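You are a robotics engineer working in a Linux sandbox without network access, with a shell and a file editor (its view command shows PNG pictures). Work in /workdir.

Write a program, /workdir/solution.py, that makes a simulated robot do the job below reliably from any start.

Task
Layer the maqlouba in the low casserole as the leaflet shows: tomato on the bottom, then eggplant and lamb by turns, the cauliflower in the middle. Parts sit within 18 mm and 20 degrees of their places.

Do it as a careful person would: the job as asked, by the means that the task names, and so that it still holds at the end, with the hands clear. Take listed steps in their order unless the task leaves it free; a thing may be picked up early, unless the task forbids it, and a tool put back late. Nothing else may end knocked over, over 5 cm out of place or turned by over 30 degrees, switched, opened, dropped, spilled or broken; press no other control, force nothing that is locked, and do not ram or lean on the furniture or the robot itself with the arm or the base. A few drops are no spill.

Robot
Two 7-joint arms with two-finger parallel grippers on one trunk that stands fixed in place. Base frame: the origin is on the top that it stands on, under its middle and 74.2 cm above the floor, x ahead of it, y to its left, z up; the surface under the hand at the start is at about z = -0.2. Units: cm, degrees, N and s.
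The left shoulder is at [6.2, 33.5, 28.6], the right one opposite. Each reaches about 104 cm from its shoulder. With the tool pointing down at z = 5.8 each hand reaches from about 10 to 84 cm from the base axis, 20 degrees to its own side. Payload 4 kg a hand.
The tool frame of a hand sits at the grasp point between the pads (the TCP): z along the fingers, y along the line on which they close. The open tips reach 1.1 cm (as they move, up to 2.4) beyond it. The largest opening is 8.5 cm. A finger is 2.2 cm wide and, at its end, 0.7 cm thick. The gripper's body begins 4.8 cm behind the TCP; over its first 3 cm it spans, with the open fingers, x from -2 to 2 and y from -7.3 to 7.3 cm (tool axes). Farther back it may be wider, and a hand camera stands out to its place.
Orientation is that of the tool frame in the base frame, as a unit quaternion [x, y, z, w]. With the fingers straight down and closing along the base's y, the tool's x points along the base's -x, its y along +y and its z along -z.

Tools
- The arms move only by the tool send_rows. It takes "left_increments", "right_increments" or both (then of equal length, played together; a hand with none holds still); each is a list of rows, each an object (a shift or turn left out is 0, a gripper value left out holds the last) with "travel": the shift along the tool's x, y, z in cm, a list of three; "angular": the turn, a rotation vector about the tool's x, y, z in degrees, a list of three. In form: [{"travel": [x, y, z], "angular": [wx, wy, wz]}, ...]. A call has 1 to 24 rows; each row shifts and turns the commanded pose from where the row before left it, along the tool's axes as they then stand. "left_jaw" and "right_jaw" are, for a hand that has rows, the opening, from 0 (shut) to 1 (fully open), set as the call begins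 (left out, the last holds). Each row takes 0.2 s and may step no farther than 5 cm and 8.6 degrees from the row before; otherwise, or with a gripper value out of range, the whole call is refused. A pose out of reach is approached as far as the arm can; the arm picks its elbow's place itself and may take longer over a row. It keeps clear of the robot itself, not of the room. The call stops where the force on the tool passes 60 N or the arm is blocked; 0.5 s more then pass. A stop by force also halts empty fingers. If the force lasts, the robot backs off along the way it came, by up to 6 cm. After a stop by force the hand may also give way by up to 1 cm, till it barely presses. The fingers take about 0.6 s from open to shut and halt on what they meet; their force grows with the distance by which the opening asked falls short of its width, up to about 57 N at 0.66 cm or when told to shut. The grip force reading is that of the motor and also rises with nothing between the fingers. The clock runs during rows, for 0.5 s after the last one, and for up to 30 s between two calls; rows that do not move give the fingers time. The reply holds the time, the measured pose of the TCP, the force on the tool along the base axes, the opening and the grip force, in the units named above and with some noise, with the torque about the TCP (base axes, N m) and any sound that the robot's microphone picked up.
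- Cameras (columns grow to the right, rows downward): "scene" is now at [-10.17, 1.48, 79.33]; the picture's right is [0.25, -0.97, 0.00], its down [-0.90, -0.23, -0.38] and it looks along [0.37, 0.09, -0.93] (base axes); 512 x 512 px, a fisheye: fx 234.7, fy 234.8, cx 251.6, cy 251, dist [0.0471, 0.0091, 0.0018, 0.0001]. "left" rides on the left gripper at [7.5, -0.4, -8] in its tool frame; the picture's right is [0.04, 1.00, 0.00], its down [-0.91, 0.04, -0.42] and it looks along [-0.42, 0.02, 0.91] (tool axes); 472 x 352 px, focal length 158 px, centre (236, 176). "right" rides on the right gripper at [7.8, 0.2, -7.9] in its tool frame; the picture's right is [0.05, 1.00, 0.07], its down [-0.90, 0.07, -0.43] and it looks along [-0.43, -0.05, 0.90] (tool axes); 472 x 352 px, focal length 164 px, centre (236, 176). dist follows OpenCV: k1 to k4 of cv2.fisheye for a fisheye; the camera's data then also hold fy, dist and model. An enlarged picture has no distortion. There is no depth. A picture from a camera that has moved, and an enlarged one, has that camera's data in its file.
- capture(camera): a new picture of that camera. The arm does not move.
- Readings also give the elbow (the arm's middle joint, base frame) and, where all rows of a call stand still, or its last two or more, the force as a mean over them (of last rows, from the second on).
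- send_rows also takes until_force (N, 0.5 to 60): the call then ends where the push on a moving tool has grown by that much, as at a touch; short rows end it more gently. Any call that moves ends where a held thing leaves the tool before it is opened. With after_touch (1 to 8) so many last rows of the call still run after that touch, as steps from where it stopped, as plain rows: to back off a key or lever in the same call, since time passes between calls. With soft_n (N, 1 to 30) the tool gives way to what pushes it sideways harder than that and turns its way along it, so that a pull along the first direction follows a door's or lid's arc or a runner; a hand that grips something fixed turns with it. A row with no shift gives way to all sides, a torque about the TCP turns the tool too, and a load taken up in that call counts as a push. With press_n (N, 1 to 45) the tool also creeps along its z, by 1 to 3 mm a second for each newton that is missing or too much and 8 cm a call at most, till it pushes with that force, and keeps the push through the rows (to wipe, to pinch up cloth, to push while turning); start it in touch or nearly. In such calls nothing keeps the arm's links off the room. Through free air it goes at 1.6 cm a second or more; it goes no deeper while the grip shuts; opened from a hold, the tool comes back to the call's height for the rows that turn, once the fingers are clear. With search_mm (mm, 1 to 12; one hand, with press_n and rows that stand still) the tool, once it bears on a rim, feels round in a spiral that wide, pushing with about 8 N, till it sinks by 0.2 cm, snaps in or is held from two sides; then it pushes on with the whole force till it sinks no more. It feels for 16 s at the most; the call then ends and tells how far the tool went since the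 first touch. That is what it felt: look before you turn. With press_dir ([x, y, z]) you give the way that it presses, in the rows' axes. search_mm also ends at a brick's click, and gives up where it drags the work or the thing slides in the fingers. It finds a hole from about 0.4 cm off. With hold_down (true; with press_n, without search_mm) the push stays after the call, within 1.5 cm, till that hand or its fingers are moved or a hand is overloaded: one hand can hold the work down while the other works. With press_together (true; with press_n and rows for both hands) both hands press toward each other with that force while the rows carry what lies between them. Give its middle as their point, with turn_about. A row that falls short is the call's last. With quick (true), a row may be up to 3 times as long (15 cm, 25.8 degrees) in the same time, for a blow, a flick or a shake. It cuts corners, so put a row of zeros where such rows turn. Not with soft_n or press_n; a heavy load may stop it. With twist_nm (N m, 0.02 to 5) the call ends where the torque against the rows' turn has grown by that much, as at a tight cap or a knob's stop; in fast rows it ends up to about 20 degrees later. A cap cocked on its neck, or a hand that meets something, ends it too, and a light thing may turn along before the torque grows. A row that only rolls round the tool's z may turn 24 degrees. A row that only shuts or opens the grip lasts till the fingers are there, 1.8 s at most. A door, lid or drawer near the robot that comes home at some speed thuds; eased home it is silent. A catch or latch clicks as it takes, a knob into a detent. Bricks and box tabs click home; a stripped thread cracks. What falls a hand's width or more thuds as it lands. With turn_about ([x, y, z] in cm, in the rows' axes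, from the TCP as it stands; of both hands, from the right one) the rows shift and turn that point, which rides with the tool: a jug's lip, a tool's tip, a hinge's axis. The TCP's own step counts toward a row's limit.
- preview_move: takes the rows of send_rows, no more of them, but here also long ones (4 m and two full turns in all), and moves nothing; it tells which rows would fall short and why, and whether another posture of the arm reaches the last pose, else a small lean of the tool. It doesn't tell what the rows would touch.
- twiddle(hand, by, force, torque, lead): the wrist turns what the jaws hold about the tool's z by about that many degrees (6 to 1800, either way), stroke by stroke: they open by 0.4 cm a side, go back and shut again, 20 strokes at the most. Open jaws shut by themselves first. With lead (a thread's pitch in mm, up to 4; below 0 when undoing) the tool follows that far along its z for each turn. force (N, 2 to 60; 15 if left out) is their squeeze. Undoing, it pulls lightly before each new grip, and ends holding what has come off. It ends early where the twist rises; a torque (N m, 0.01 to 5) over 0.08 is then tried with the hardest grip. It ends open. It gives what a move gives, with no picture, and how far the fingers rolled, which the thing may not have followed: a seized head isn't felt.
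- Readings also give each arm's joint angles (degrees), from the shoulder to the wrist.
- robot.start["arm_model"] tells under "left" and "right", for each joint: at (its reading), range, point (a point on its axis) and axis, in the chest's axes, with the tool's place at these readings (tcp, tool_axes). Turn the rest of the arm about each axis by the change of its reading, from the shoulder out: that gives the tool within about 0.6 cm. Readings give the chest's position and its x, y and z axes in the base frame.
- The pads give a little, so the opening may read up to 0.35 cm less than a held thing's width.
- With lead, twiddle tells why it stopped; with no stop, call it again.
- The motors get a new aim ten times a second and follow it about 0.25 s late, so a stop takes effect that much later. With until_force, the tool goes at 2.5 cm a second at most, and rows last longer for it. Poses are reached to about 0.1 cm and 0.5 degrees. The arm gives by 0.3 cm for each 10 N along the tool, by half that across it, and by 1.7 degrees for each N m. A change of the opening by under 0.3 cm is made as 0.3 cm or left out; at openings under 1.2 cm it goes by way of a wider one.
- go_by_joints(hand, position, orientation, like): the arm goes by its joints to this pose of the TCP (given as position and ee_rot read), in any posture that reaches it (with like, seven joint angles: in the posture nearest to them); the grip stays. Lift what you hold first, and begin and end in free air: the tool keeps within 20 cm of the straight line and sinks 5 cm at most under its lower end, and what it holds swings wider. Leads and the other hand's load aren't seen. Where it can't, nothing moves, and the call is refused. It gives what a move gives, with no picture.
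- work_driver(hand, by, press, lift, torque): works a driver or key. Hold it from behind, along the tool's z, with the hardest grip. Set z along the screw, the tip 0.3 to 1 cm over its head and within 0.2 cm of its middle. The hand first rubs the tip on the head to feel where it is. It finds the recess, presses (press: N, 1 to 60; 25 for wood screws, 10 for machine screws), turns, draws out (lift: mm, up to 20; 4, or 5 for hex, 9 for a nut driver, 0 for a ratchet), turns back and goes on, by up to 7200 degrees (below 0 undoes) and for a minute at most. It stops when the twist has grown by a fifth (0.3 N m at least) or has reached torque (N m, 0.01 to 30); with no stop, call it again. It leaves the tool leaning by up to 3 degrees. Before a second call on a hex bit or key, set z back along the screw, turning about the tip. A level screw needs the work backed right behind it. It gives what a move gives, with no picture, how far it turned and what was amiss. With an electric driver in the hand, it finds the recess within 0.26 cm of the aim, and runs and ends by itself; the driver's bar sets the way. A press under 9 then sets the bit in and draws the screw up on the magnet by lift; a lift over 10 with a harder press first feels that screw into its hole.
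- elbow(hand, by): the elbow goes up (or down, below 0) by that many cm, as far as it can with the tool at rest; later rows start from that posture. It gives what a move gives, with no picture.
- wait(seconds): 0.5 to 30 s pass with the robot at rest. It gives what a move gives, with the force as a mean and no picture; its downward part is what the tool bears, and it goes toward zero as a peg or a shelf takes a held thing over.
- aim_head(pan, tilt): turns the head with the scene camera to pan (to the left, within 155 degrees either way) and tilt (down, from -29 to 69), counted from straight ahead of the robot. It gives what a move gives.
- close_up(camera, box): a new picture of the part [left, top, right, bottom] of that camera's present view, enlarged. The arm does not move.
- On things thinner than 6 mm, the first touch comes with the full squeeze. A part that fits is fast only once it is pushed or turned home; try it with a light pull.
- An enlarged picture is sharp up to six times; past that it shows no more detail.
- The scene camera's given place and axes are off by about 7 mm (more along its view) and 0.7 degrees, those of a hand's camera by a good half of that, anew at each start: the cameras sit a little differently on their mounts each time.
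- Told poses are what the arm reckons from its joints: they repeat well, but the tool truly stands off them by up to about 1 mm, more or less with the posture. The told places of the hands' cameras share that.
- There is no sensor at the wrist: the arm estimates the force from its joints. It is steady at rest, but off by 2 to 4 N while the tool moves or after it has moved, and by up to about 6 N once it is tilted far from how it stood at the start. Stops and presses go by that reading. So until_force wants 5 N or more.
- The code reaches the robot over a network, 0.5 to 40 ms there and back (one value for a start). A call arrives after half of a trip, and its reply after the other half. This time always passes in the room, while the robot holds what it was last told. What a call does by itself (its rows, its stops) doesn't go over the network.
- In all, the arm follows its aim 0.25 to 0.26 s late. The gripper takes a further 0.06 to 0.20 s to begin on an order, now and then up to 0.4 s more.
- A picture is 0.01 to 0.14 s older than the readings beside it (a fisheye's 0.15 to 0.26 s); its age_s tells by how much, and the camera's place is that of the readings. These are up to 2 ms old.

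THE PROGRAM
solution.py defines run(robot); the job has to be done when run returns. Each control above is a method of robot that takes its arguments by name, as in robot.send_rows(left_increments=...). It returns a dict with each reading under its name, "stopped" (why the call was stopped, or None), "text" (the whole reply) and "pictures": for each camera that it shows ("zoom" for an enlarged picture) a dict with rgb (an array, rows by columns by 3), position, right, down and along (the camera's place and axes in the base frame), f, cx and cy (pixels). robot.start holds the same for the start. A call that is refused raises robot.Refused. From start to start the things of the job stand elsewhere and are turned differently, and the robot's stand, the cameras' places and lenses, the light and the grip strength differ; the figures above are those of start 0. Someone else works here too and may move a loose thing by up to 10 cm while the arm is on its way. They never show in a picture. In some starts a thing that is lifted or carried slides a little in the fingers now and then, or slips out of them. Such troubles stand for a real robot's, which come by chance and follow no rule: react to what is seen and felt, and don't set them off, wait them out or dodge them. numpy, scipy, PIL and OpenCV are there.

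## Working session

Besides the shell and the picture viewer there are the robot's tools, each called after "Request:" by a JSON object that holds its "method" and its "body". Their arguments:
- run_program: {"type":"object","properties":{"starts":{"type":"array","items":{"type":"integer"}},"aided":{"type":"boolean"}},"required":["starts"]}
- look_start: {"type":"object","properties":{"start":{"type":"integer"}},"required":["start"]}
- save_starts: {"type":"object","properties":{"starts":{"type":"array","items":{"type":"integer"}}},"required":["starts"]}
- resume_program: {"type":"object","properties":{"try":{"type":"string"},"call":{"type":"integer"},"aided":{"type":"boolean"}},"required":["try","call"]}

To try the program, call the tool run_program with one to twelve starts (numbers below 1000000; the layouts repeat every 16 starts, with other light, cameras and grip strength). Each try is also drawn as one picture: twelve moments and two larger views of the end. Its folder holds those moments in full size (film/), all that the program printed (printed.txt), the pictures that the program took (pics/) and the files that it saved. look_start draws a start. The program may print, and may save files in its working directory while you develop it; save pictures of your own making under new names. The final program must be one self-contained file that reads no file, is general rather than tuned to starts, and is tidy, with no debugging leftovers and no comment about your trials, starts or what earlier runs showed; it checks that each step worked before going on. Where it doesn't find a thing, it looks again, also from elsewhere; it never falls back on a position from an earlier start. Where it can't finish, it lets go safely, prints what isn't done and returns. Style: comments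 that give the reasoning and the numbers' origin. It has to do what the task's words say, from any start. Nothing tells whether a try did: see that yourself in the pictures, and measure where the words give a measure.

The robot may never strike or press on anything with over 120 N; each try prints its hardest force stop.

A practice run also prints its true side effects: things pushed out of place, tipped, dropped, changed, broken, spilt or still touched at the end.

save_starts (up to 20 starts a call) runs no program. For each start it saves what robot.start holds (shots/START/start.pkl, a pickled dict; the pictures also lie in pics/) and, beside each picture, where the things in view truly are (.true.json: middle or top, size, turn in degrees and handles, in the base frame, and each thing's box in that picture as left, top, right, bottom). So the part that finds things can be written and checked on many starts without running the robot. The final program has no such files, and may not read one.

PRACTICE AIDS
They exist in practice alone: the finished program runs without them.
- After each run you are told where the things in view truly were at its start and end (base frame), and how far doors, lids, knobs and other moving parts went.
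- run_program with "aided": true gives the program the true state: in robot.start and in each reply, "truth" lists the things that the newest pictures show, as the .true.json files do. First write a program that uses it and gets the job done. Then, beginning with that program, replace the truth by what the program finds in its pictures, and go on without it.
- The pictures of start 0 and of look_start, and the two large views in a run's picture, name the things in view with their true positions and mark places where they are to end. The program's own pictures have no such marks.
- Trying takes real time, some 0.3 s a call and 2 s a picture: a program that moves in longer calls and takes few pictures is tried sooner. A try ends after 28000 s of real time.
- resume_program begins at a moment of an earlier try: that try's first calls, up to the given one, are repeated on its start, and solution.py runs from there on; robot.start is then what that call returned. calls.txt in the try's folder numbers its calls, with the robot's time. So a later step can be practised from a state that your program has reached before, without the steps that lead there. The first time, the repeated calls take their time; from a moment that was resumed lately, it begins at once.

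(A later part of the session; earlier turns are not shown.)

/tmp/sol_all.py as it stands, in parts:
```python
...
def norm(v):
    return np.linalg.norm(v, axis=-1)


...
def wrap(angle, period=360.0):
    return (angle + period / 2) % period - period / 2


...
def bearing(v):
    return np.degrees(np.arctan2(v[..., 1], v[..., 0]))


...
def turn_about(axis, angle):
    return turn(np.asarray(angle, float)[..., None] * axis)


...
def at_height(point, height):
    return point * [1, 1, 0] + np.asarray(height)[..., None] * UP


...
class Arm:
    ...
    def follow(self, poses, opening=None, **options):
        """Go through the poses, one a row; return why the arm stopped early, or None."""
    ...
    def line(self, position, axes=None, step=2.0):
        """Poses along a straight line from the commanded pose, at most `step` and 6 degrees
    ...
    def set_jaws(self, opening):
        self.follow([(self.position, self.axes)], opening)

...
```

```bash
cd /workdir && cut -c1-300 runs/029_start6/log.txt; cut -c1-300 runs/029_start14/log.txt
```

```text
toma2 right w5.41 
setback no path is free

toma4 right w5.64 
```

```bash
cd /workdir && cat > /tmp/x.py <<'EOF'
import time
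def run(robot):
    t = robot.wait(seconds=0.5)['time']
    pt = robot.start['head pan, tilt']
    for n, k in (('aim_head', dict(pan=pt[0], tilt=pt[1])), ('aim_head', dict(pan=pt[0], tilt=pt[1])), ('elbow', dict(hand='left', by=0)), ('elbow', dict(hand='left', by=0.01)), ('elbow', dict(hand='left', by=1)),
                 ('send_rows', dict(left_increments=[{}])), ('send_rows', dict(left_increments=[{'travel': [0, 0, .01]}])), ('send_rows', dict(left_increments=[{'travel': [0, 0, .01]}], left_jaw=.6)),
                 ('send_rows', dict(left_increments=[{'travel': [0, 0, .1]}], left_jaw=.5)), ('send_rows', dict(left_increments=[{'travel': [0, 0, .1]}], left_jaw=.4, until_force=0.5)),
                 ('send_rows', dict(left_increments=[{}], right_increments=[{'travel': [0, 0, .1]}], left_jaw=.6))):
        try:
            r = getattr(robot, n)(**k); print(n, k, round(r['time'] - t, 2), list(r['pictures']), r['left_gripper_width']); t = r['time']
        except robot.Refused as e: print(n, e)
    for _ in range(5): r = robot.capture(camera='left')
    print(r['text'], list(r), robot.wait(seconds=0.5)['time'] - t)
EOF
cp /tmp/x.py solution.py
```

```text
(no output)
```

Request:
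{"method": "run_program", "body": {"starts": [6], "aided": true}}

```text
start 6: the program ran to its end; ended at 13 s after 18 calls; force stops 0; side effects: none; picture: runs/030_start6/film.png
truly, at the start (base frame, cm): low casserole middle [32.2, 2.9, 3.4], turned -72.0 degrees; tomato slice middle [30.7, -16.4, 1.1], turned 134.0 degrees; tomato slice middle [14.4, -24.9, -0.1], turned 114.0 degrees; tomato slice middle [31.3, -44.7, -0.1], turned 68.0 degrees; tomato slice middle [57.3, -31.9, -0.1], turned 84.0 degrees; tomato slice middle [36.2, -28.1, 1.1], turned 127.0 degrees; tomato slice middle [41.3, -20.0, 1.1], turned -123.0 degrees; tomato slice middle [44.7, -30.4, 1.1], turned -56.0 degrees; eggplant slice middle [21.5, 30.3, 1.3], turned 97.0 degrees; lamb chunk middle [14.4, 26.6, 0.8], turned 54.0 degrees; eggplant slice middle [26.0, 20.8, 1.3], turned -83.0 degrees; lamb chunk middle [39.1, 40.7, 0.8], turned -59.0 degrees; eggplant slice middle [33.6, 24.7, 1.3], turned 96.0 degrees; lamb chunk middle [43.6, 19.1, 2.1], turned -127.0 degrees; cauliflower floret middle [28.6, 39.6, 0.9], turned -87.0 degrees; white cutting board middle [36.7, -25.4, -0.1], turned -87.0 degrees
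truly, at the end (base frame, cm): low casserole middle [32.2, 2.9, 3.4], turned -72.0 degrees; tomato slice middle [30.7, -16.4, 1.1], turned 134.0 degrees; tomato slice middle [14.4, -24.9, -0.1], turned 114.0 degrees; tomato slice middle [31.3, -44.7, -0.1], turned 68.0 degrees; tomato slice middle [57.3, -31.9, -0.1], turned 84.0 degrees; tomato slice middle [36.2, -28.1, 1.1], turned 127.0 degrees; tomato slice middle [41.3, -20.0, 1.1], turned -123.0 degrees; tomato slice middle [44.7, -30.4, 1.1], turned -56.0 degrees; eggplant slice middle [21.5, 30.3, 1.3], turned 97.0 degrees; lamb chunk middle [14.4, 26.6, 0.8], turned 54.0 degrees; eggplant slice middle [26.0, 20.8, 1.3], turned -83.0 degrees; lamb chunk middle [39.1, 40.7, 0.8], turned -59.0 degrees; eggplant slice middle [33.6, 24.7, 1.3], turned 96.0 degrees; lamb chunk middle [43.6, 19.1, 2.1], turned -127.0 degrees; cauliflower floret middle [28.6, 39.6, 0.9], turned -87.0 degrees; white cutting board middle [36.7, -25.4, -0.1], turned -87.0 degrees
aim_head {'pan': -18.9, 'tilt': 65.8} 1.0 [] 8.53
aim_head {'pan': -18.9, 'tilt': 65.8} 1.0 [] 8.53
elbow {'hand': 'left', 'by': 0} 0.8 [] 8.53
elbow {'hand': 'left', 'by': 0.01} 0.8 [] 8.53
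elbow {'hand': 'left', 'by': 1} 1.6 [] 8.53
send_rows {'left_increments': [{}]} 0.7 [] 8.53
send_rows {'left_increments': [{'travel': [0, 0, 0.01]}]} 0.7 [] 8.53
send_rows {'left_increments': [{'travel': [0, 0, 0.01]}], 'left_jaw': 0.6} 1.1 [] 5.12
send_rows {'left_increments': [{'travel': [0, 0, 0.1]}], 'left_jaw': 0.5} 1.2 [] 4.24
send_rows {'left_increments': [{'travel': [0, 0, 0.1]}], 'left_jaw': 0.4, 'until_force': 0.5} 1.0 [] 3.43
send_rows {'left_increments': [{}], 'right_increments': [{'travel': [0, 0, 0.1]}], 'left_jaw': 0.6} 1.2 [] 5.12
taken ['stopped', 'text', 'taken', 'truth', 'pictures'] 1.0999999999999996
```

```bash
cd /workdir && cat > dev/x_grip3.py <<'EOF'
def wanted(p): return True
def treat(robot, arm, p, g):
    d = {'tomato': (.12, .16, .2, .24, .28, .32, .36), 'lamb': (.12, .16, .2), 'eggplant': (.12, .16, .2), 'cauliflower': (.22,)}[p.kind][p.n]
    print('d', d, end=' '); bad = 0; out = []
    for rep in range(30):
        arm.set_jaws(g.width - d + (.5, .8, 1.2)[rep % 3]); time.sleep(np.random.rand() * .1)
        t0 = arm.readings['time']; s = arm.follow([(arm.position, arm.axes)], g.width - d)
        a = [bool(s), arm.readings['time'] - t0, g.width - arm.opening, arm.grip_force]
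        arm.readings = robot.wait(seconds=0.5); a += [g.width - arm.opening, arm.grip_force]
        out.append(a); spike = a[0] or abs(a[2] - a[4]) > .15 or max(a[3], a[5]) > 12; bad += spike
        if spike: print(f'[{rep}: {"L" * a[0]} t{a[1]:.1f} {a[2]*100:.0f}/{a[3]:.0f}>{a[4]*100:.0f}/{a[5]:.0f}]', end=' ')
        if rep in (0, 10):
            low = arm.position.copy(); s = arm.follow(arm.line(low + 5 * UP, step=1.0))
            s = s or arm.follow([(low + [x, y, 5 + z], arm.axes) for x, y, z in ((0, 0, 2.5), (0, 0, 5), (2, 0, 5), (0, 2, 5), (0, 0, 2.5), (0, 0, 0))])
            t = min((t for t in robot.capture(camera=arm.side)['truth'] if t['name'].startswith(p.kind)), key=lambda t: norm(t['centre'] - arm.position))
            print(f'<F{a[5]:.1f}>{arm.grip_force:.1f}', np.round(t['centre'] - p.centre - (arm.position - low), 1), f"T{t['tilt']}", 'STOP' if s else '', end='> ')
            arm.follow(arm.line(low + UP)); arm.follow(arm.line(low + .03 * UP, step=.3))
        if bad > 1: break
    o = np.array(out, float); print('n', len(o), 'bad', bad, 'depth', np.percentile(o[:, 4] * 100, (0, 50, 100)).round(), 'F', np.percentile(o[:, 5], (0, 50, 100)).round(1), 't', np.percentile(o[:, 1], (0, 50, 100)).round(1), end='')
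    pickle.dump((p.kind, d, o), open(f'g_{p.kind}{p.n}.pkl', 'wb'))
EOF
cat src/[a-g]_*.py dev/x_base.py dev/x_grip3.py > solution.py
```

```text
(no output)
```

Request:
{"method": "run_program", "body": {"starts": [6,14,8,13], "aided": true}}

```text
start 6: the program ran to its end; ended at 1144 s after 973 calls; force stops 0; side effects: none; picture: runs/031_start6/film.png
truly, at the start (base frame, cm): low casserole middle [32.2, 2.9, 3.4], turned -72.0 degrees; tomato slice middle [30.7, -16.4, 1.1], turned 134.0 degrees; tomato slice middle [14.4, -24.9, -0.1], turned 114.0 degrees; tomato slice middle [31.3, -44.7, -0.1], turned 68.0 degrees; tomato slice middle [57.3, -31.9, -0.1], turned 84.0 degrees; tomato slice middle [36.2, -28.1, 1.1], turned 127.0 degrees; tomato slice middle [41.3, -20.0, 1.1], turned -123.0 degrees; tomato slice middle [44.7, -30.4, 1.1], turned -56.0 degrees; eggplant slice middle [21.5, 30.3, 1.3], turned 97.0 degrees; lamb chunk middle [14.4, 26.6, 0.8], turned 54.0 degrees; eggplant slice middle [26.0, 20.8, 1.3], turned -83.0 degrees; lamb chunk middle [39.1, 40.7, 0.8], turned -59.0 degrees; eggplant slice middle [33.6, 24.7, 1.3], turned 96.0 degrees; lamb chunk middle [43.6, 19.1, 2.1], turned -127.0 degrees; cauliflower floret middle [28.6, 39.6, 0.9], turned -87.0 degrees; white cutting board middle [36.7, -25.4, -0.1], turned -87.0 degrees
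truly, at the end (base frame, cm): low casserole middle [32.2, 2.9, 3.4], turned -72.0 degrees; tomato slice middle [30.8, -16.3, 1.1], turned 131.0 degrees; tomato slice middle [14.3, -25.3, -0.1], turned 113.0 degrees; tomato slice middle [31.2, -44.8, -0.1], turned 66.0 degrees; tomato slice middle [57.3, -31.9, -0.1], turned 86.0 degrees; tomato slice middle [36.2, -28.1, 1.1], turned 127.0 degrees; tomato slice middle [41.3, -20.0, 1.1], turned -123.0 degrees; tomato slice middle [44.9, -30.4, 1.0], turned -54.0 degrees; eggplant slice middle [21.6, 30.5, 1.3], turned 97.0 degrees; lamb chunk middle [14.4, 26.6, 0.8], turned 54.0 degrees; eggplant slice middle [25.9, 20.9, 1.3], turned -83.0 degrees; lamb chunk middle [39.0, 40.6, 0.8], turned -61.0 degrees; eggplant slice middle [33.6, 24.7, 1.3], turned 96.0 degrees; lamb chunk middle [43.6, 19.2, 2.1], turned -126.0 degrees; cauliflower floret middle [28.6, 39.6, 0.9], turned -87.0 degrees; small serving board middle [33.8, 26.7, -0.1], turned -89.0 degrees

start 14: the program ran to its end; ended at 1502 s after 1277 calls; force stops 0; side effects: lamb chunk2 broken; picture: runs/031_start14/film.png
truly, at the start (base frame, cm): low casserole middle [37.5, 8.4, 4.1], turned -93.0 degrees; tomato slice middle [39.6, 38.3, 1.6], turned 45.0 degrees; tomato slice middle [14.6, -12.8, 0.4], turned 79.0 degrees; tomato slice middle [16.4, -36.7, 0.4], turned -120.0 degrees; tomato slice middle [28.0, -14.6, 1.6], turned -81.0 degrees; tomato slice middle [32.2, -32.1, 1.6], turned 161.0 degrees; tomato slice middle [44.8, -14.0, 1.6], turned -72.0 degrees; tomato slice middle [48.8, -27.3, 1.6], turned 91.0 degrees; eggplant slice middle [49.7, 45.4, 0.6], turned 81.0 degrees; lamb chunk middle [19.7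, 39.9, 1.4], turned -118.0 degrees; eggplant slice middle [18.4, 32.0, 0.6], turned -15.0 degrees; lamb chunk middle [56.3, 38.9, 1.4], turned -85.0 degrees; eggplant slice middle [39.3, -24.7, 1.7], turned 104.0 degrees; lamb chunk middle [37.3, 44.8, 1.4], turned 179.0 degrees; cauliflower floret middle [27.1, 46.3, 1.5], turned -3.0 degrees; leaflet middle [64.7, 7.4, 13.0], turned -93.0 degrees
truly, at the end (base frame, cm): low casserole middle [37.5, 8.4, 4.1], turned -93.0 degrees; tomato slice middle [39.9, 38.5, 1.6], turned 42.0 degrees; tomato slice middle [10.7, -12.0, 0.4], turned 80.0 degrees; tomato slice middle [16.4, -36.7, 0.4], turned -120.0 degrees; tomato slice middle [28.0, -14.6, 1.6], turned -81.0 degrees; tomato slice middle [32.2, -32.0, 1.6], turned 159.0 degrees; tomato slice middle [45.1, -13.9, 1.6], turned -73.0 degrees; tomato slice middle [48.7, -27.3, 1.6], turned 94.0 degrees; eggplant slice middle [49.7, 45.3, 0.6], turned 81.0 degrees; lamb chunk middle [19.7, 39.9, 1.4], turned -118.0 degrees; eggplant slice middle [18.5, 32.2, 0.6], turned -15.0 degrees; lamb chunk middle [56.3, 39.0, 1.4], turned -87.0 degrees; eggplant slice middle [39.2, -24.8, 1.7], turned 104.0 degrees; lamb chunk middle [37.5, 45.0, 1.4], turned 173.0 degrees; cauliflower floret middle [27.2, 46.4, 1.5], turned -1.0 degrees; small serving board middle [38.5, 33.8, 0.4], turned -95.0 degrees

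start 8: the program ran to its end; ended at 1507 s after 1316 calls; force stops 0; side effects: lamb chunk2 broken; floret broken; picture: runs/031_start8/film.png
truly, at the start (base frame, cm): low casserole middle [36.0, -3.7, 3.7], turned -96.0 degrees; tomato slice middle [39.1, -31.8, 1.3], turned 78.0 degrees; tomato slice middle [13.8, -18.5, 0.1], turned 143.0 degrees; tomato slice middle [50.7, -32.4, 1.3], turned -14.0 degrees; tomato slice middle [37.8, -53.6, 0.1], turned -25.0 degrees; tomato slice middle [43.7, -38.8, 1.3], turned 69.0 degrees; tomato slice middle [16.8, -40.8, 0.1], turned 122.0 degrees; tomato slice middle [48.6, -45.2, 1.3], turned -141.0 degrees; eggplant slice middle [43.1, 23.9, 1.5], turned -40.0 degrees; lamb chunk middle [17.0, 22.8, 1.2], turned 0.0 degrees; eggplant slice middle [15.4, 15.0, 0.3], turned 74.0 degrees; lamb chunk middle [29.7, 33.2, 1.1], turned -158.0 degrees; eggplant slice middle [40.0, 33.6, 0.3], turned 123.0 degrees; lamb chunk middle [50.7, 21.6, 1.1], turned 36.0 degrees; cauliflower floret middle [24.0, 15.1, 2.4], turned 49.0 degrees; white cutting board middle [42.3, -34.8, 0.1], turned -83.0 degrees
truly, at the end (base frame, cm): low casserole middle [36.0, -3.7, 3.7], turned -96.0 degrees; tomato slice middle [39.1, -31.9, 1.3], turned 79.0 degrees; tomato slice middle [13.9, -18.5, 0.1], turned 141.0 degrees; tomato slice middle [50.7, -32.4, 1.3], turned -14.0 degrees; tomato slice middle [37.9, -53.8, 0.1], turned -25.0 degrees; tomato slice middle [36.5, -38.4, 1.3], turned 72.0 degrees; tomato slice middle [16.5, -40.6, 0.1], turned 122.0 degrees; tomato slice middle [48.8, -45.3, 1.3], turned -141.0 degrees; eggplant slice middle [43.1, 23.9, 1.5], turned -39.0 degrees; lamb chunk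 middle [16.7, 22.7, 1.1], turned 0.0 degrees; eggplant slice middle [15.4, 15.0, 0.3], turned 74.0 degrees; lamb chunk middle [29.6, 33.2, 1.1], turned -158.0 degrees; eggplant slice middle [39.9, 33.6, 0.3], turned 123.0 degrees; lamb chunk middle [50.8, 21.5, 1.1], turned 35.0 degrees; cauliflower floret middle [24.0, 15.1, 2.4], turned 49.0 degrees; small serving board middle [33.2, 19.0, 0.1], turned -83.0 degrees

start 13: the program ran to its end; ended at 1474 s after 1259 calls; force stops 0; side effects: none; picture: runs/031_start13/film.png
truly, at the start (base frame, cm): low casserole middle [32.3, -15.1, 3.1], turned -79.0 degrees; tomato slice middle [23.1, -41.7, 1.0], turned -76.0 degrees; tomato slice middle [17.5, -59.4, 0.9], turned 20.0 degrees; tomato slice middle [32.1, -42.2, 1.0], turned 34.0 degrees; tomato slice middle [10.1, -23.1, -0.3], turned 2.0 degrees; tomato slice middle [40.9, -39.9, 1.0], turned -85.0 degrees; tomato slice middle [33.2, -52.6, 1.0], turned 8.0 degrees; eggplant slice middle [16.3, 11.9, -0.1], turned 157.0 degrees; lamb chunk middle [35.9, 1.7, 1.9], turned 107.0 degrees; eggplant slice middle [27.3, 15.3, 1.1], turned -37.0 degrees; lamb chunk middle [26.6, 4.6, 1.9], turned -15.0 degrees; eggplant slice middle [38.7, 22.6, -0.1], turned -83.0 degrees; lamb chunk middle [11.3, -5.6, 0.7], turned 88.0 degrees; cauliflower floret middle [48.2, 14.0, 0.7], turned -127.0 degrees; leaflet middle [60.2, -15.4, 12.4], turned -92.0 degrees; white cutting board middle [32.6, -48.6, -0.2], turned -92.0 degrees
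truly, at the end (base frame, cm): low casserole middle [32.3, -15.2, 3.1], turned -79.0 degrees; tomato slice middle [23.1, -41.6, 1.0], turned -76.0 degrees; tomato slice middle [11.0, -48.0, -0.3], turned 154.0 degrees; tomato slice middle [16.2, -59.8, 0.5], turned 27.0 degrees; tomato slice middle [32.0, -42.1, 1.0], turned 32.0 degrees; tomato slice middle [10.1, -23.4, -0.3], turned 4.0 degrees; tomato slice middle [41.1, -39.6, 1.0], turned -84.0 degrees; tomato slice middle [33.3, -52.8, 1.0], turned 10.0 degrees; eggplant slice middle [16.2, 11.8, -0.1], turned 158.0 degrees; lamb chunk middle [35.9, 1.8, 1.9], turned 105.0 degrees; eggplant slice middle [27.3, 15.4, 1.1], turned -36.0 degrees; lamb chunk middle [26.7, 4.7, 1.9], turned -17.0 degrees; eggplant slice middle [38.7, 22.7, -0.1], turned -83.0 degrees; lamb chunk middle [11.3, -5.7, 0.7], turned 85.0 degrees; cauliflower floret middle [48.2, 14.0, 0.7], turned -127.0 degrees; small serving board middle [32.6, 8.0, -0.2], turned -92.0 degrees
```

```bash
cd /workdir && for s in 6 14 8 13; do echo == $s; sort runs/031_start$s/log.txt | sed 's/  */ /g; s/ right//; s/ left//' | cut -c1-230; done
```

```text
== 6



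eggp0 w5.82 d 0.12 <F1.5>1.6 [ 0.1 -0.1 -0.1] T0 > <F1.3>1.2 [0.1 0.1 0. ] T0 > [29: L t1.6 10/0>5/1] n 30 bad 1 depth [2. 5. 5.] F [0.5 1.4 2.5] t [0.9 1. 1.6]skip cauliflower 0
eggp1 w5.82 d 0.16 <F2.2>2.5 [-0.1 0.1 -0.1] T0 > <F2.2>1.7 [-0.1 0. -0.2] T0 > n 30 bad 0 depth [ 5. 10. 23.] F [0.7 2.2 5.9] t [0.9 1. 1.2]setback no path is free
lamb1 w3.83 d 0.16 [0: L t1.5 3/2>3/2] <F2.3>2.4 [ 0. -0.1 0. ] T0 > <F3.3>3.8 [ 0. -0.1 -0.1] T0 > n 30 bad 1 depth [ 3. 4. 11.] F [1.8 2.9 8.7] t [0.8 1. 1.5]
lamb2 w3.83 d 0.2 <F4.4>4.7 [-0.1 0. -0.1] T0 > [1: t1.0 27/43>3/3] [5: t1.0 24/44>3/3] n 6 bad 2 depth [3. 6. 6.] F [2.6 4.2 5.3] t [0.9 1. 1.2]
toma0 w5.41 d 0.12 <F1.6>0.5 [ 0. 0. -0.1] T0 > <F0.5>0.6 [ 0. 0. -0.2] T0 > n 30 bad 0 depth [-0. 8. 13.] F [0.4 1. 1.6] t [0.9 0.9 1.2]
toma1 w5.41 d 0.16 <F2.1>0.1 [ 3.9 -2.9 -5.1] T0 > <F0.1>0.0 [ 2.1 -1.7 -5.1] T0 > n 30 bad 0 depth [ 8. 13. 16.] F [0. 0.4 2.1] t [0.9 1. 1.2]
toma2 w5.41 d 0.2 <F0.5>0.6 [-0.1 0. -0.2] T0 > [1: L t1.6 13/0>8/1] <F1.1>1.1 [-0.2 -0.1 -0.1] T0 > [11: L t1.5 21/0>21/0] n 12 bad 2 depth [ 8. 27. 37.] F [0.2 1. 1.4] t [0.9 1.1 1.6]
toma3 w5.41 d 0.24 <F0.8>0.9 [ 0. 0. -0.1] T0 > <F1.5>1.5 [ 0. 0. -0.3] T0 > [15: L t1.5 21/0>21/2] [21: L t1.6 21/0>21/1] n 22 bad 2 depth [16. 21. 37.] F [0.1 1.2 1.6] t [0.8 1. 1.6]
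toma4 w5.41 d 0.28 <F1.6>0.8 [ 0. 0. -0.2] T0 > <F0.9>0.2 [ 0. 0. -0.3] T0 > [12: t1.0 86/19>16/1] [19: t1.1 102/12>8/1] n 20 bad 2 depth [ 8. 26. 42.] F [0.4 1. 2.6] t [0.9 1. 1.2]
toma5 w5.41 d 0.32 <F1.3>0.5 [ 0. 0. -0.2] T0 > [2: t1.0 102/13>29/0] [4: L t1.6 29/1>34/0] n 5 bad 2 depth [26. 29. 34.] F [0.4 0.6 1.3] t [0.9 1. 1.6]
toma6 w5.41 d 0.36 <F2.2>0.2 [ 0.2 0. -5.1] T0 STOP> [6: t1.0 57/0>26/0] <F0.2>0.0 [ 0.2 0.1 -5.2] T0 > n 30 bad 1 depth [26. 34. 50.] F [0. 0.2 2.2] t [0.9 1. 1.2]
== 14

caul0 w4.42 d 0.22 <F3.0>1.7 [ 0.1 0.1 -0.5] T0 > <F3.8>3.3 [ 0.1 0.1 -0.4] T1 > n 30 bad 0 depth [10. 14. 17.] F [0.3 2. 3.9] t [0.9 1. 1.2]
eggp0 w6.06 d 0.12 <F0.7>1.0 [ 0. 0. -0.2] T0 > <F2.6>2.8 [ 0. 0.1 -0.2] T0 > n 30 bad 0 depth [ 1. 7. 10.] F [0.5 1.4 3. ] t [0.8 1. 1.2]
eggp1 w6.06 d 0.16 <F2.9>3.0 [ 0.1 0.1 -0.1] T0 > <F1.9>2.6 [ 0.1 0.1 -0.2] T0 > n 30 bad 0 depth [ 7. 7. 10.] F [1.1 2.3 3.7] t [0.9 1. 1.2]
eggp2 w6.06 d 0.2 <F8.3>8.5 [-0.1 -0.1 -0.2] T0 > <F8.1>7.8 [-0. -0. -0.1] T0 STOP> n 30 bad 0 depth [17. 17. 17.] F [7.9 8.4 9.4] t [0.9 1.2 1.3]
lamb0 w3.99 d 0.12 <F0.1>0.0 [ 0. 0. -5.1] T0 > <F0.1>0.0 [ 0. 0. -5.1] T0 > n 30 bad 0 depth [ 7. 7. 16.] F [0. 0. 0.1] t [0.9 1. 1.2]
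lamb1 w3.99 d 0.16 <F2.9>3.2 [ 0. 0.1 -0.1] T0 > <F1.8>1.9 [ 0. 0.1 -0.1] T0 > n 30 bad 0 depth [ 3. 7. 16.] F [1.7 2.8 9.7] t [0.9 1. 1.2]
lamb2 w3.99 d 0.2 [0: L t2.2 7/0>7/0] <F0.2>0.0 [-0.1 -0.2 -5.1] T0 > <F0.0>0.0 [ 0. -0.1 -5.1] T0 > n 30 bad 1 depth [ 7. 19. 19.] F [0. 0.1 0.4] t [0.9 1. 2.2]
setback no path is free
toma0 w5.63 d 0.12 <F4.7>3.1 [-0.1 0. -0.4] T0 > [6: L t1.9 16/2>16/2] <F1.3>0.7 [-0.1 0. -0.1] T0 > n 30 bad 1 depth [ 3. 7. 36.] F [0.2 0.9 4.7] t [0.9 1. 1.9]
toma1 w5.63 d 0.16 <F1.4>0.1 [-3.6 2. -5.1] T0 > <F0.4>0.1 [-3.8 0.9 -5.1] T0 > n 30 bad 0 depth [ 0. 16. 19.] F [0. 0.1 1.4] t [0.9 1. 1.2]
toma3 w5.63 d 0.24 [0: L t1.4 19/1>19/1] <F1.1>1.3 [ 0. 0. -0.1] T0 > [1: L t1.6 16/0>10/1] n 2 bad 2 depth [10. 15. 19.] F [1.1 1.2 1.3] t [1.4 1.5 1.6]
toma4 w5.63 d 0.28 <F3.9>3.5 [-0.1 0. -0.8] T0 > [3: L t1.6 19/0>19/1] [8: L t1.6 19/0>19/1] n 9 bad 2 depth [19. 27. 36.] F [0.8 2.4 3.9] t [0.9 1. 1.6]
toma5 w5.63 d 0.32 <F2.5>2.5 [ 0.1 -0.1 -0.2] T0 > <F4.0>3.0 [ 0.1 0. -0.3] T0 > [13: L t1.6 19/0>19/2] [24: L t1.6 19/1>19/1] n 25 bad 2 depth [19. 30. 39.] F [1.3 3.4 4.4] t [0.9 1.1 1.6]
toma6 w5.63 d 0.36 <F4.7>3.7 [-0.1 -0.1 -0.2] T0 > <F3.6>3.9 [-0.2 -0.1 -0.3] T0 > [14: L t1.6 27/2>27/2] n 30 bad 1 depth [27. 39. 46.] F [1.8 3.7 4.7] t [0.9 1.2 1.6]
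== 8

caul0 w4.30 d 0.22 [0: L t1.5 25/0>25/0] <F0.1>0.1 [ 0. 0.1 -5.1] T0 > <F0.0>0.0 [ 0. 0. -5.1] T0 > n 30 bad 1 depth [14. 25. 25.] F [0. 0. 0.1] t [0.9 1. 1.5]
eggp0 w5.90 d 0.12 <F1.4>1.9 [ 0. 0. -0.1] T0 > <F2.0>1.4 [-0.1 0. -0.1] T0 > n 30 bad 0 depth [ 1. 6. 10.] F [0.4 1.4 3. ] t [0.9 1. 1.1]
eggp1 w5.90 d 0.16 <F4.1>3.8 [ 0. 0. -0.2] T0 > <F2.3>1.9 [-0.1 0. -0.2] T0 > n 30 bad 0 depth [ 6. 6. 10.] F [1.4 3.6 5.3] t [0.9 1. 1.2]
eggp2 w5.90 d 0.2 <F10.9>10.3 [-0.1 0. -0.3] T0 > [1: t1.0 38/56>10/6] [3: L t1.6 10/6>10/5] n 4 bad 2 depth [10. 12. 15.] F [ 5.1 7.9 10.9] t [1. 1.1 1.6]
lamb0 w3.88 d 0.12 <F2.1>2.3 [-0.1 0. -0.2] T1 > <F0.8>0.2 [-0.1 -0.1 -5.2] T0 > n 30 bad 0 depth [ 4. 8. 13.] F [0.1 1. 2.2] t [0.9 1. 1.2]
lamb1 w3.88 d 0.16 <F1.9>1.6 [-0.1 0. -0.1] T0 > <F0.4>0.1 [-0.2 0. -5.1] T0 > n 30 bad 0 depth [ 8. 13. 15.] F [0.1 1. 2.3] t [0.9 1. 1.4]
lamb2 w3.88 d 0.2 <F2.3>2.2 [ 0.1 0. -0.2] T0 > [3: L t1.5 15/0>15/0] <F0.0>0.0 [ 0.1 -0.1 -5.1] T0 > n 30 bad 1 depth [13. 15. 20.] F [0. 0.1 3.3] t [0.9 1. 1.5]
toma0 w5.48 d 0.12 <F0.9>1.4 [ 0. 0. -0.2] T0 > <F0.8>0.6 [ 0. -0.1 -0.2] T0 > n 30 bad 0 depth [ 3. 7. 12.] F [0.2 0.8 1.4] t [0.9 1. 1.2]
toma1 w5.48 d 0.16 <F0.6>0.9 [ 0. 0.1 -0.2] T0 > <F0.2>0.8 [ 0.1 0. -0.2] T0 > n 30 bad 0 depth [ 7. 12. 35.] F [0.2 0.9 1.6] t [0.7 1. 1.4]
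toma2 w5.48 d 0.2 <F0.1>0.4 [-0.1 -0.1 -0.3] T0 > [1: L t1.3 17/1>17/0] <F0.9>0.1 [ 0. 0. -0.2] T0 > n 30 bad 1 depth [12. 17. 19.] F [0.1 0.5 1.4] t [0.9 1. 1.3]
toma3 w5.48 d 0.24 <F0.8>0.7 [ 0. 0. -0.2] T0 > [4: L t1.6 17/0>17/0] <F1.1>0.7 [ 0.1 -0.1 -0.2] T0 > [12: L t1.6 7/0>35/1] n 13 bad 2 depth [17. 24. 40.] F [0.1 0.8 1.2] t [0.9 1.1 1.6]
toma4 w5.48 d 0.28 <F0.1>0.1 [-7.2 0.4 -5.1] T0 > <F0.0>0.1 [-7.2 0.4 -5.1] T0 > n 30 bad 0 depth [28. 28. 28.] F [0. 0.1 0.2] t [0.9 1. 1. ]
toma5 w5.48 d 0.32 <F1.5>1.0 [-0.1 0. -0.2] T0 > [9: L t1.5 24/0>19/0] <F0.8>0.4 [-0.3 0.1 -0.1] T0 > [18: t1.0 49/1>19/0] n 19 bad 2 depth [19. 33. 49.] F [0.1 0.8 1.5] t [0.9 1. 1.5]
toma6 w5.48 d 0.36 <F0.4>1.1 [ 0.1 0. -0.2] T0 > [2: L t1.5 28/0>28/0] [7: L t1.5 28/0>24/0] n 8 bad 2 depth [24. 34. 35.] F [0.1 0.6 1.2] t [0.9 1. 1.5]
== 13


eggp0 w5.65 d 0.12 <F2.5>1.4 [ 0. -0.1 -0.2] T0 > <F1.8>0.8 [ 0. -0.2 -0.2] T0 > n 30 bad 0 depth [6. 9. 9.] F [0.6 1.2 2.5] t [0.9 1. 1.2]skip cauliflower 0
eggp1 w5.65 d 0.16 <F2.5>2.1 [ 0. 0. -0.1] T0 > <F1.8>1.9 [ 0.1 0.1 -0.1] T0 > n 30 bad 0 depth [ 9. 9. 14.] F [0.8 2. 3.5] t [0.9 1. 1.2]
eggp2 w5.65 d 0.2 <F7.8>7.4 [-0.1 0.1 -0.3] T0 > [7: L t1.6 6/2>9/2] <F9.4>8.9 [-0.1 0.1 -0.3] T0 > [17: L t1.7 6/2>9/2] n 18 bad 2 depth [ 9. 15. 22.] F [2.1 6.2 9.4] t [0.9 1.1 1.7]
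lamb0 w3.71 d 0.12 <F1.4>1.5 [ 0. 0. -0.1] T0 > <F2.1>1.4 [ 0. 0. -0.2] T0 > n 30 bad 0 depth [4. 4. 6.] F [0.5 1.6 3.6] t [0.8 1. 1.2]
lamb1 w3.71 d 0.16 <F4.1>3.5 [ 0. 0.2 -0.1] T0 > <F3.5>3.8 [ 0. 0.2 -0.2] T0 > n 30 bad 0 depth [ 6. 6. 12.] F [1.9 3.2 4.5] t [0.9 1. 1.4]
lamb2 w3.71 d 0.2 <F3.7>3.6 [ 0. 0. -0.2] T0 > <F4.0>4.0 [ 0. -0.1 -0.2] T0 > n 30 bad 0 depth [12. 12. 15.] F [1.6 2.9 4.5] t [0.9 1. 1.2]
toma0 w5.25 d 0.12 <F0.9>0.5 [ 0.1 0.1 -0.1] T0 > <F0.7>0.5 [ 0. 0.1 -0.2] T0 > n 30 bad 0 depth [ 4. 9. 12.] F [0. 0.6 1. ] t [0.9 1. 1.2]
toma1 w5.25 d 0.16 <F0.0>0.0 [-1.4 0. -5.5] T18 > <F0.0>0.0 [-1.3 -0.4 -5.5] T18 > n 30 bad 0 depth [17. 17. 17.] F [0. 0. 0.2] t [0.9 1. 1.3]
toma2 w5.25 d 0.2 <F1.1>0.8 [ 0. 0. -0.6] T0 > <F0.4>0.8 [ 0. 0. -0.6] T0 > n 30 bad 0 depth [12. 14. 20.] F [0.2 0.9 2.2] t [0.9 1. 1.2]
toma3 w5.25 d 0.24 <F1.1>0.7 [ 0. -0.1 -0.1] T0 > [1: L t1.6 25/0>25/1] <F0.3>1.0 [-0.1 -0.2 -0.1] T0 > n 30 bad 1 depth [17. 20. 25.] F [0.3 0.9 1.5] t [0.9 1. 1.6]
toma4 w5.25 d 0.28 <F1.5>1.2 [ 0. 0.2 -0.2] T0 > [8: L t1.5 25/0>25/1] <F0.7>1.0 [ 0.1 0.3 -0.1] T0 > n 30 bad 1 depth [20. 25. 44.] F [0.1 0.6 1.5] t [0.8 1. 5.6]
toma5 w5.25 d 0.32 <F1.0>1.3 [-0.1 0. -0.2] T0 > [4: L t1.5 20/0>36/1] <F0.9>1.0 [ 0. -0.1 -0.2] T0 > [13: L t1.6 20/0>17/8] n 14 bad 2 depth [17. 28. 50.] F [0.4 0.9 7.7] t [0.9 1. 1.6]
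```

```bash
cd /workdir && cat > dev/x_grip4.py <<'EOF'
def wanted(p): return p.kind in ('lamb', 'cauliflower')
def treat(robot, arm, p, g):
    rng = np.random.default_rng(p.n); low, ax = arm.position.copy(), arm.axes.copy(); R = []
    def tr(): return min((t for t in robot.capture(camera=arm.side)['truth'] if t['name'].startswith(p.kind)), key=lambda t: norm(t['centre'] - arm.position))
    for trial in range(10):
        t = tr(); c = np.array(t['centre'])
        if norm(c - p.centre) > 1 or t['tilt'] > 8: print('moved'); break
        rot = turn_about(UP, wrap(t['yaw'] - bearing(p.axes[:, 0])) + rng.uniform(-4, 4) if p.kind == 'lamb' else rng.uniform(-12, 12))
        arm.follow(arm.line(at_height(c + rot @ (low - p.centre) + rng.uniform(-.15, .15, 3), low[2]), rot @ ax))
        seq = []; spike = False
        for d in np.arange(0.0 if p.kind == 'lamb' else .03, .7, .05) + rng.uniform(-.02, .02):
            arm.set_jaws(g.width - d + .6)
            s = arm.follow([(arm.position, arm.axes)], g.width - d); a = [d, g.width - arm.opening, arm.grip_force]
            arm.readings = robot.wait(seconds=0.5); a += [g.width - arm.opening, arm.grip_force]; seq.append(a)
            spike = bool(s) or abs(a[1] - a[3]) > .15 or max(a[2], a[4]) > 14
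            if spike or (a[2] + a[4]) / 2 > 1.3: break
        print(f'{d*100:.0f}:{a[3]*100:.0f}/{a[4]:.1f}', end='')
        if spike: print('SPIKE', [f'{x[0]*100:.0f}:{x[3]*100:.0f}/{x[2]:.1f},{x[4]:.1f}' for x in seq[-3:]], end=' ')
        here = arm.position.copy(); s = arm.follow(arm.line(here + 5 * UP, step=1.0))
        s = s or arm.follow([(here + [x, y, 5 + z], arm.axes) for x, y, z in ((0, 0, 2.5), (0, 0, 5), (2, 0, 5), (0, 2, 5), (0, 0, 2.5), (0, 0, 0))])
        t = tr(); dz = (t['centre'] - c - (arm.position - here))[2]
        print(f"<{dz:.1f} T{t['tilt']} F{arm.grip_force:.1f}{' STOP' if s else ''}>" if abs(dz) > .25 or s or t['tilt'] > 4 else '', end=' ')
        R.append((seq, spike, dz, t['tilt'], arm.grip_force))
        arm.follow(arm.line(here + UP), g.width + 1.5 if dz < -2 else None); arm.follow(arm.line(here + (.03 - (dz if dz > -2 else 0)) * UP, step=.3)); arm.set_jaws(g.width + 1.2)
    pickle.dump((p.kind, R), open(f'g_{p.kind}{p.n}.pkl', 'wb'))
EOF
sed -i 's/if arm.feel_way_to(g.position) > .3: print(.skip., p.kind, p.n); continue/if arm.feel_way_to(g.position) > .3: print("skip", p.kind, p.n, arm.position - g.position); continue/' dev/x_base.py
cat src/[a-g]_*.py dev/x_base.py dev/x_grip4.py > solution.py
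```

```text
(no output)
```

Request:
{"method": "run_program", "body": {"starts": [6,14,8,13,0,3], "aided": true}}

```text
start 6: the program ran to its end; ended at 478 s after 420 calls; force stops 0; side effects: none; picture: runs/032_start6/film.png
truly, at the start (base frame, cm): low casserole middle [32.2, 2.9, 3.4], turned -72.0 degrees; tomato slice middle [30.7, -16.4, 1.1], turned 134.0 degrees; tomato slice middle [14.4, -24.9, -0.1], turned 114.0 degrees; tomato slice middle [31.3, -44.7, -0.1], turned 68.0 degrees; tomato slice middle [57.3, -31.9, -0.1], turned 84.0 degrees; tomato slice middle [36.2, -28.1, 1.1], turned 127.0 degrees; tomato slice middle [41.3, -20.0, 1.1], turned -123.0 degrees; tomato slice middle [44.7, -30.4, 1.1], turned -56.0 degrees; eggplant slice middle [21.5, 30.3, 1.3], turned 97.0 degrees; lamb chunk middle [14.4, 26.6, 0.8], turned 54.0 degrees; eggplant slice middle [26.0, 20.8, 1.3], turned -83.0 degrees; lamb chunk middle [39.1, 40.7, 0.8], turned -59.0 degrees; eggplant slice middle [33.6, 24.7, 1.3], turned 96.0 degrees; lamb chunk middle [43.6, 19.1, 2.1], turned -127.0 degrees; cauliflower floret middle [28.6, 39.6, 0.9], turned -87.0 degrees; white cutting board middle [36.7, -25.4, -0.1], turned -87.0 degrees
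truly, at the end (base frame, cm): low casserole middle [32.2, 2.9, 3.4], turned -72.0 degrees; tomato slice middle [30.7, -16.4, 1.1], turned 134.0 degrees; tomato slice middle [14.4, -24.9, -0.1], turned 114.0 degrees; tomato slice middle [31.3, -44.7, -0.1], turned 68.0 degrees; tomato slice middle [57.3, -31.9, -0.1], turned 84.0 degrees; tomato slice middle [36.2, -28.1, 1.1], turned 127.0 degrees; tomato slice middle [41.3, -20.0, 1.1], turned -123.0 degrees; tomato slice middle [44.7, -30.4, 1.1], turned -56.0 degrees; eggplant slice middle [21.5, 30.3, 1.3], turned 97.0 degrees; lamb chunk middle [14.4, 26.6, 0.8], turned 54.0 degrees; eggplant slice middle [26.0, 20.8, 1.3], turned -83.0 degrees; lamb chunk middle [39.1, 41.1, 0.8], turned -60.0 degrees; eggplant slice middle [33.6, 24.7, 1.3], turned 96.0 degrees; lamb chunk middle [43.5, 18.9, 2.1], turned -128.0 degrees; cauliflower floret middle [28.6, 39.6, 0.9], turned -87.0 degrees; small serving board middle [33.8, 26.7, -0.1], turned -89.0 degrees

start 14: the program ran to its end; ended at 483 s after 405 calls; force stops 0; side effects: none; picture: runs/032_start14/film.png
truly, at the start (base frame, cm): low casserole middle [37.5, 8.4, 4.1], turned -93.0 degrees; tomato slice middle [39.6, 38.3, 1.6], turned 45.0 degrees; tomato slice middle [14.6, -12.8, 0.4], turned 79.0 degrees; tomato slice middle [16.4, -36.7, 0.4], turned -120.0 degrees; tomato slice middle [28.0, -14.6, 1.6], turned -81.0 degrees; tomato slice middle [32.2, -32.1, 1.6], turned 161.0 degrees; tomato slice middle [44.8, -14.0, 1.6], turned -72.0 degrees; tomato slice middle [48.8, -27.3, 1.6], turned 91.0 degrees; eggplant slice middle [49.7, 45.4, 0.6], turned 81.0 degrees; lamb chunk middle [19.7, 39.9, 1.4],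 turned -118.0 degrees; eggplant slice middle [18.4, 32.0, 0.6], turned -15.0 degrees; lamb chunk middle [56.3, 38.9, 1.4], turned -85.0 degrees; eggplant slice middle [39.3, -24.7, 1.7], turned 104.0 degrees; lamb chunk middle [37.3, 44.8, 1.4], turned 179.0 degrees; cauliflower floret middle [27.1, 46.3, 1.5], turned -3.0 degrees; leaflet middle [64.7, 7.4, 13.0], turned -93.0 degrees
truly, at the end (base frame, cm): low casserole middle [37.5, 8.4, 4.1], turned -93.0 degrees; tomato slice middle [40.4, 40.3, 1.6], turned 41.0 degrees; tomato slice middle [14.6, -12.8, 0.4], turned 79.0 degrees; tomato slice middle [16.4, -36.7, 0.4], turned -120.0 degrees; tomato slice middle [28.0, -14.6, 1.6], turned -81.0 degrees; tomato slice middle [32.2, -32.1, 1.6], turned 161.0 degrees; tomato slice middle [44.8, -14.0, 1.6], turned -72.0 degrees; tomato slice middle [48.8, -27.3, 1.6], turned 91.0 degrees; eggplant slice middle [49.8, 46.3, 0.6], turned 80.0 degrees; lamb chunk middle [18.7, 40.1, 1.4], turned -115.0 degrees; eggplant slice middle [18.4, 32.0, 0.6], turned -15.0 degrees; lamb chunk middle [55.3, 38.8, 1.4], turned -91.0 degrees; eggplant slice middle [39.3, -24.7, 1.7], turned 104.0 degrees; lamb chunk middle [37.6, 46.3, 1.4], turned 173.0 degrees; cauliflower floret middle [26.8, 47.6, 1.5], turned 10.0 degrees; small serving board middle [38.0, 35.0, 0.4], turned -96.0 degrees

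start 8: the program ran to its end; ended at 1174 s after 1130 calls; force stops 0; side effects: lamb chunk0 broken; lamb chunk2 broken; floret broken; picture: runs/032_start8/film.png
truly, at the start (base frame, cm): low casserole middle [36.0, -3.7, 3.7], turned -96.0 degrees; tomato slice middle [39.1, -31.8, 1.3], turned 78.0 degrees; tomato slice middle [13.8, -18.5, 0.1], turned 143.0 degrees; tomato slice middle [50.7, -32.4, 1.3], turned -14.0 degrees; tomato slice middle [37.8, -53.6, 0.1], turned -25.0 degrees; tomato slice middle [43.7, -38.8, 1.3], turned 69.0 degrees; tomato slice middle [16.8, -40.8, 0.1], turned 122.0 degrees; tomato slice middle [48.6, -45.2, 1.3], turned -141.0 degrees; eggplant slice middle [43.1, 23.9, 1.5], turned -40.0 degrees; lamb chunk middle [17.0, 22.8, 1.2], turned 0.0 degrees; eggplant slice middle [15.4, 15.0, 0.3], turned 74.0 degrees; lamb chunk middle [29.7, 33.2, 1.1], turned -158.0 degrees; eggplant slice middle [40.0, 33.6, 0.3], turned 123.0 degrees; lamb chunk middle [50.7, 21.6, 1.1], turned 36.0 degrees; cauliflower floret middle [24.0, 15.1, 2.4], turned 49.0 degrees; white cutting board middle [42.3, -34.8, 0.1], turned -83.0 degrees
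truly, at the end (base frame, cm): low casserole middle [36.1, -3.7, 3.7], turned -96.0 degrees; tomato slice middle [39.1, -31.8, 1.3], turned 78.0 degrees; tomato slice middle [13.8, -18.5, 0.1], turned 143.0 degrees; tomato slice middle [50.7, -32.4, 1.3], turned -14.0 degrees; tomato slice middle [37.8, -53.6, 0.1], turned -25.0 degrees; tomato slice middle [43.7, -38.8, 1.3], turned 69.0 degrees; tomato slice middle [16.8, -40.8, 0.1], turned 122.0 degrees; tomato slice middle [48.6, -45.2, 1.3], turned -141.0 degrees; eggplant slice middle [43.1, 23.9, 1.5], turned -40.0 degrees; lamb chunk middle [16.5, 23.4, 1.1], turned 3.0 degrees; eggplant slice middle [15.4, 15.0, 0.3], turned 74.0 degrees; lamb chunk middle [29.1, 34.0, 1.1], turned -164.0 degrees; eggplant slice middle [40.0, 33.6, 0.3], turned 123.0 degrees; lamb chunk middle [51.0, 22.3, 1.1], turned 38.0 degrees; cauliflower floret middle [24.1, 15.3, 2.4], turned 52.0 degrees; small serving board middle [33.2, 19.0, 0.1], turned -83.0 degrees

start 13: the program ran to its end; ended at 603 s after 526 calls; force stops 0; side effects: lamb board is still touched; picture: runs/032_start13/film.png
truly, at the start (base frame, cm): low casserole middle [32.3, -15.1, 3.1], turned -79.0 degrees; tomato slice middle [23.1, -41.7, 1.0], turned -76.0 degrees; tomato slice middle [17.5, -59.4, 0.9], turned 20.0 degrees; tomato slice middle [32.1, -42.2, 1.0], turned 34.0 degrees; tomato slice middle [10.1, -23.1, -0.3], turned 2.0 degrees; tomato slice middle [40.9, -39.9, 1.0], turned -85.0 degrees; tomato slice middle [33.2, -52.6, 1.0], turned 8.0 degrees; eggplant slice middle [16.3, 11.9, -0.1], turned 157.0 degrees; lamb chunk middle [35.9, 1.7, 1.9], turned 107.0 degrees; eggplant slice middle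 [27.3, 15.3, 1.1], turned -37.0 degrees; lamb chunk middle [26.6, 4.6, 1.9], turned -15.0 degrees; eggplant slice middle [38.7, 22.6, -0.1], turned -83.0 degrees; lamb chunk middle [11.3, -5.6, 0.7], turned 88.0 degrees; cauliflower floret middle [48.2, 14.0, 0.7], turned -127.0 degrees; leaflet middle [60.2, -15.4, 12.4], turned -92.0 degrees; white cutting board middle [32.6, -48.6, -0.2], turned -92.0 degrees
truly, at the end (base frame, cm): low casserole middle [32.4, -15.1, 3.1], turned -79.0 degrees; tomato slice middle [23.1, -41.7, 1.0], turned -76.0 degrees; tomato slice middle [11.0, -48.0, -0.3], turned 154.0 degrees; tomato slice middle [17.5, -59.4, 0.9], turned 20.0 degrees; tomato slice middle [32.1, -42.2, 1.0], turned 34.0 degrees; tomato slice middle [10.1, -23.1, -0.3], turned 2.0 degrees; tomato slice middle [40.9, -39.9, 1.0], turned -85.0 degrees; tomato slice middle [33.2, -52.6, 1.0], turned 8.0 degrees; eggplant slice middle [16.3, 11.9, -0.1], turned 157.0 degrees; lamb chunk middle [36.5, 1.9, 1.9], turned 104.0 degrees; eggplant slice middle [27.3, 15.3, 1.1], turned -37.0 degrees; lamb chunk middle [26.7, 5.7, 1.9], turned -10.0 degrees; eggplant slice middle [38.7, 22.6, -0.1], turned -83.0 degrees; lamb chunk middle [10.9, -5.0, 0.7], turned 88.0 degrees; cauliflower floret middle [48.2, 14.0, 0.7], turned -127.0 degrees; small serving board middle [32.6, 8.0, -0.2], turned -92.0 degrees

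start 0: the program ran to its end; ended at 616 s after 546 calls; force stops 0; side effects: floret broken; picture: runs/032_start0/film.png
truly, at the start (base frame, cm): low casserole middle [34.5, -5.5, 4.0], turned -87.0 degrees; tomato slice middle [59.4, -31.8, 0.4], turned -49.0 degrees; tomato slice middle [21.8, -42.0, 1.5], turned 49.0 degrees; tomato slice middle [40.8, -44.1, 1.5], turned -97.0 degrees; tomato slice middle [10.0, 2.0, 0.4], turned -76.0 degrees; tomato slice middle [28.9, -27.7, 1.5], turned 124.0 degrees; tomato slice middle [41.2, -32.0, 1.5], turned 76.0 degrees; tomato slice middle [20.5, -28.2, 1.5], turned -12.0 degrees; eggplant slice middle [16.3, 30.4, 0.5], turned 168.0 degrees; lamb chunk middle [18.8, 15.4, 2.6], turned -10.0 degrees; eggplant slice middle [34.3, 21.8, 1.8], turned -114.0 degrees; lamb chunk middle [24.5, 17.6, 2.6], turned -149.0 degrees; eggplant slice middle [43.8, 31.8, 1.7], turned -156.0 degrees; lamb chunk middle [29.2, 34.1, 1.4], turned -47.0 degrees; cauliflower floret middle [41.8, 14.8, 2.7], turned 30.0 degrees; leaflet middle [61.4, -4.2, 13.0], turned -87.0 degrees
truly, at the end (base frame, cm): low casserole middle [34.5, -5.5, 4.0], turned -87.0 degrees; tomato slice middle [59.4, -31.8, 0.4], turned -49.0 degrees; tomato slice middle [21.8, -42.0, 1.5], turned 49.0 degrees; tomato slice middle [40.8, -44.1, 1.5], turned -97.0 degrees; tomato slice middle [10.0, 2.0, 0.4], turned -76.0 degrees; tomato slice middle [28.9, -27.7, 1.5], turned 124.0 degrees; tomato slice middle [41.2, -32.0, 1.5], turned 76.0 degrees; tomato slice middle [20.5, -28.2, 1.5], turned -12.0 degrees; eggplant slice middle [16.3, 30.4, 0.5], turned 168.0 degrees; lamb chunk middle [11.7, 15.4, 1.2], turned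 -179.0 degrees; eggplant slice middle [34.3, 21.8, 1.8], turned -114.0 degrees; lamb chunk middle [25.0, 17.2, 2.6], turned -147.0 degrees; eggplant slice middle [43.7, 32.7, 1.4], turned -151.0 degrees; lamb chunk middle [34.1, 37.5, 1.4], turned -49.0 degrees; cauliflower floret middle [41.6, 14.9, 2.7], turned 27.0 degrees; small serving board middle [32.2, 20.0, 0.4], turned -80.0 degrees

start 3: the program ran to its end; ended at 540 s after 467 calls; force stops 0; side effects: none; picture: runs/032_start3/film.png
truly, at the start (base frame, cm): low casserole middle [36.1, -4.3, 3.3], turned -85.0 degrees; tomato slice middle [30.0, -31.3, 0.8], turned -176.0 degrees; tomato slice middle [15.6, -17.5, -0.3], turned -151.0 degrees; tomato slice middle [45.2, -41.1, 0.8], turned 158.0 degrees; tomato slice middle [37.7, -25.4, 0.8], turned -134.0 degrees; tomato slice middle [23.7, -53.9, -0.3], turned 178.0 degrees; tomato slice middle [47.6, -29.1, 0.8], turned 64.0 degrees; tomato slice middle [34.3, -39.4, 0.8], turned 31.0 degrees; eggplant slice middle [18.3, 19.8, 1.1], turned -176.0 degrees; lamb chunk middle [35.7, 18.0, 1.9], turned 61.0 degrees; eggplant slice middle [26.4, 33.0, -0.1], turned 82.0 degrees; lamb chunk middle [47.8, 30.7, 0.7], turned -166.0 degrees; eggplant slice middle [40.4, 30.1, 1.1], turned -129.0 degrees; lamb chunk middle [29.2, 22.9, 1.9], turned 10.0 degrees; cauliflower floret middle [29.5, 13.5, 2.0], turned 61.0 degrees; leaflet middle [64.1, -7.9, 12.4], turned -84.0 degrees
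truly, at the end (base frame, cm): low casserole middle [36.1, -4.3, 3.3], turned -85.0 degrees; tomato slice middle [30.0, -31.3, 0.8], turned -176.0 degrees; tomato slice middle [15.6, -17.5, -0.3], turned -151.0 degrees; tomato slice middle [45.2, -41.1, 0.8], turned 158.0 degrees; tomato slice middle [37.7, -25.4, 0.8], turned -134.0 degrees; tomato slice middle [23.7, -53.9, -0.3], turned 178.0 degrees; tomato slice middle [47.6, -29.1, 0.8], turned 64.0 degrees; tomato slice middle [34.3, -39.4, 0.8], turned 31.0 degrees; eggplant slice middle [18.3, 19.8, 1.1], turned -176.0 degrees; lamb chunk middle [35.7, 18.0, 1.9], turned 61.0 degrees; eggplant slice middle [26.4, 33.0, -0.1], turned 82.0 degrees; lamb chunk middle [48.2, 30.0, 0.7], turned -163.0 degrees; eggplant slice middle [40.4, 30.1, 1.1], turned -129.0 degrees; lamb chunk middle [29.7, 22.7, 1.9], turned 7.0 degrees; cauliflower floret middle [23.7, 15.6, 2.0], turned 61.0 degrees; small serving board middle [32.9, 20.2, -0.3], turned -73.0 degrees
```

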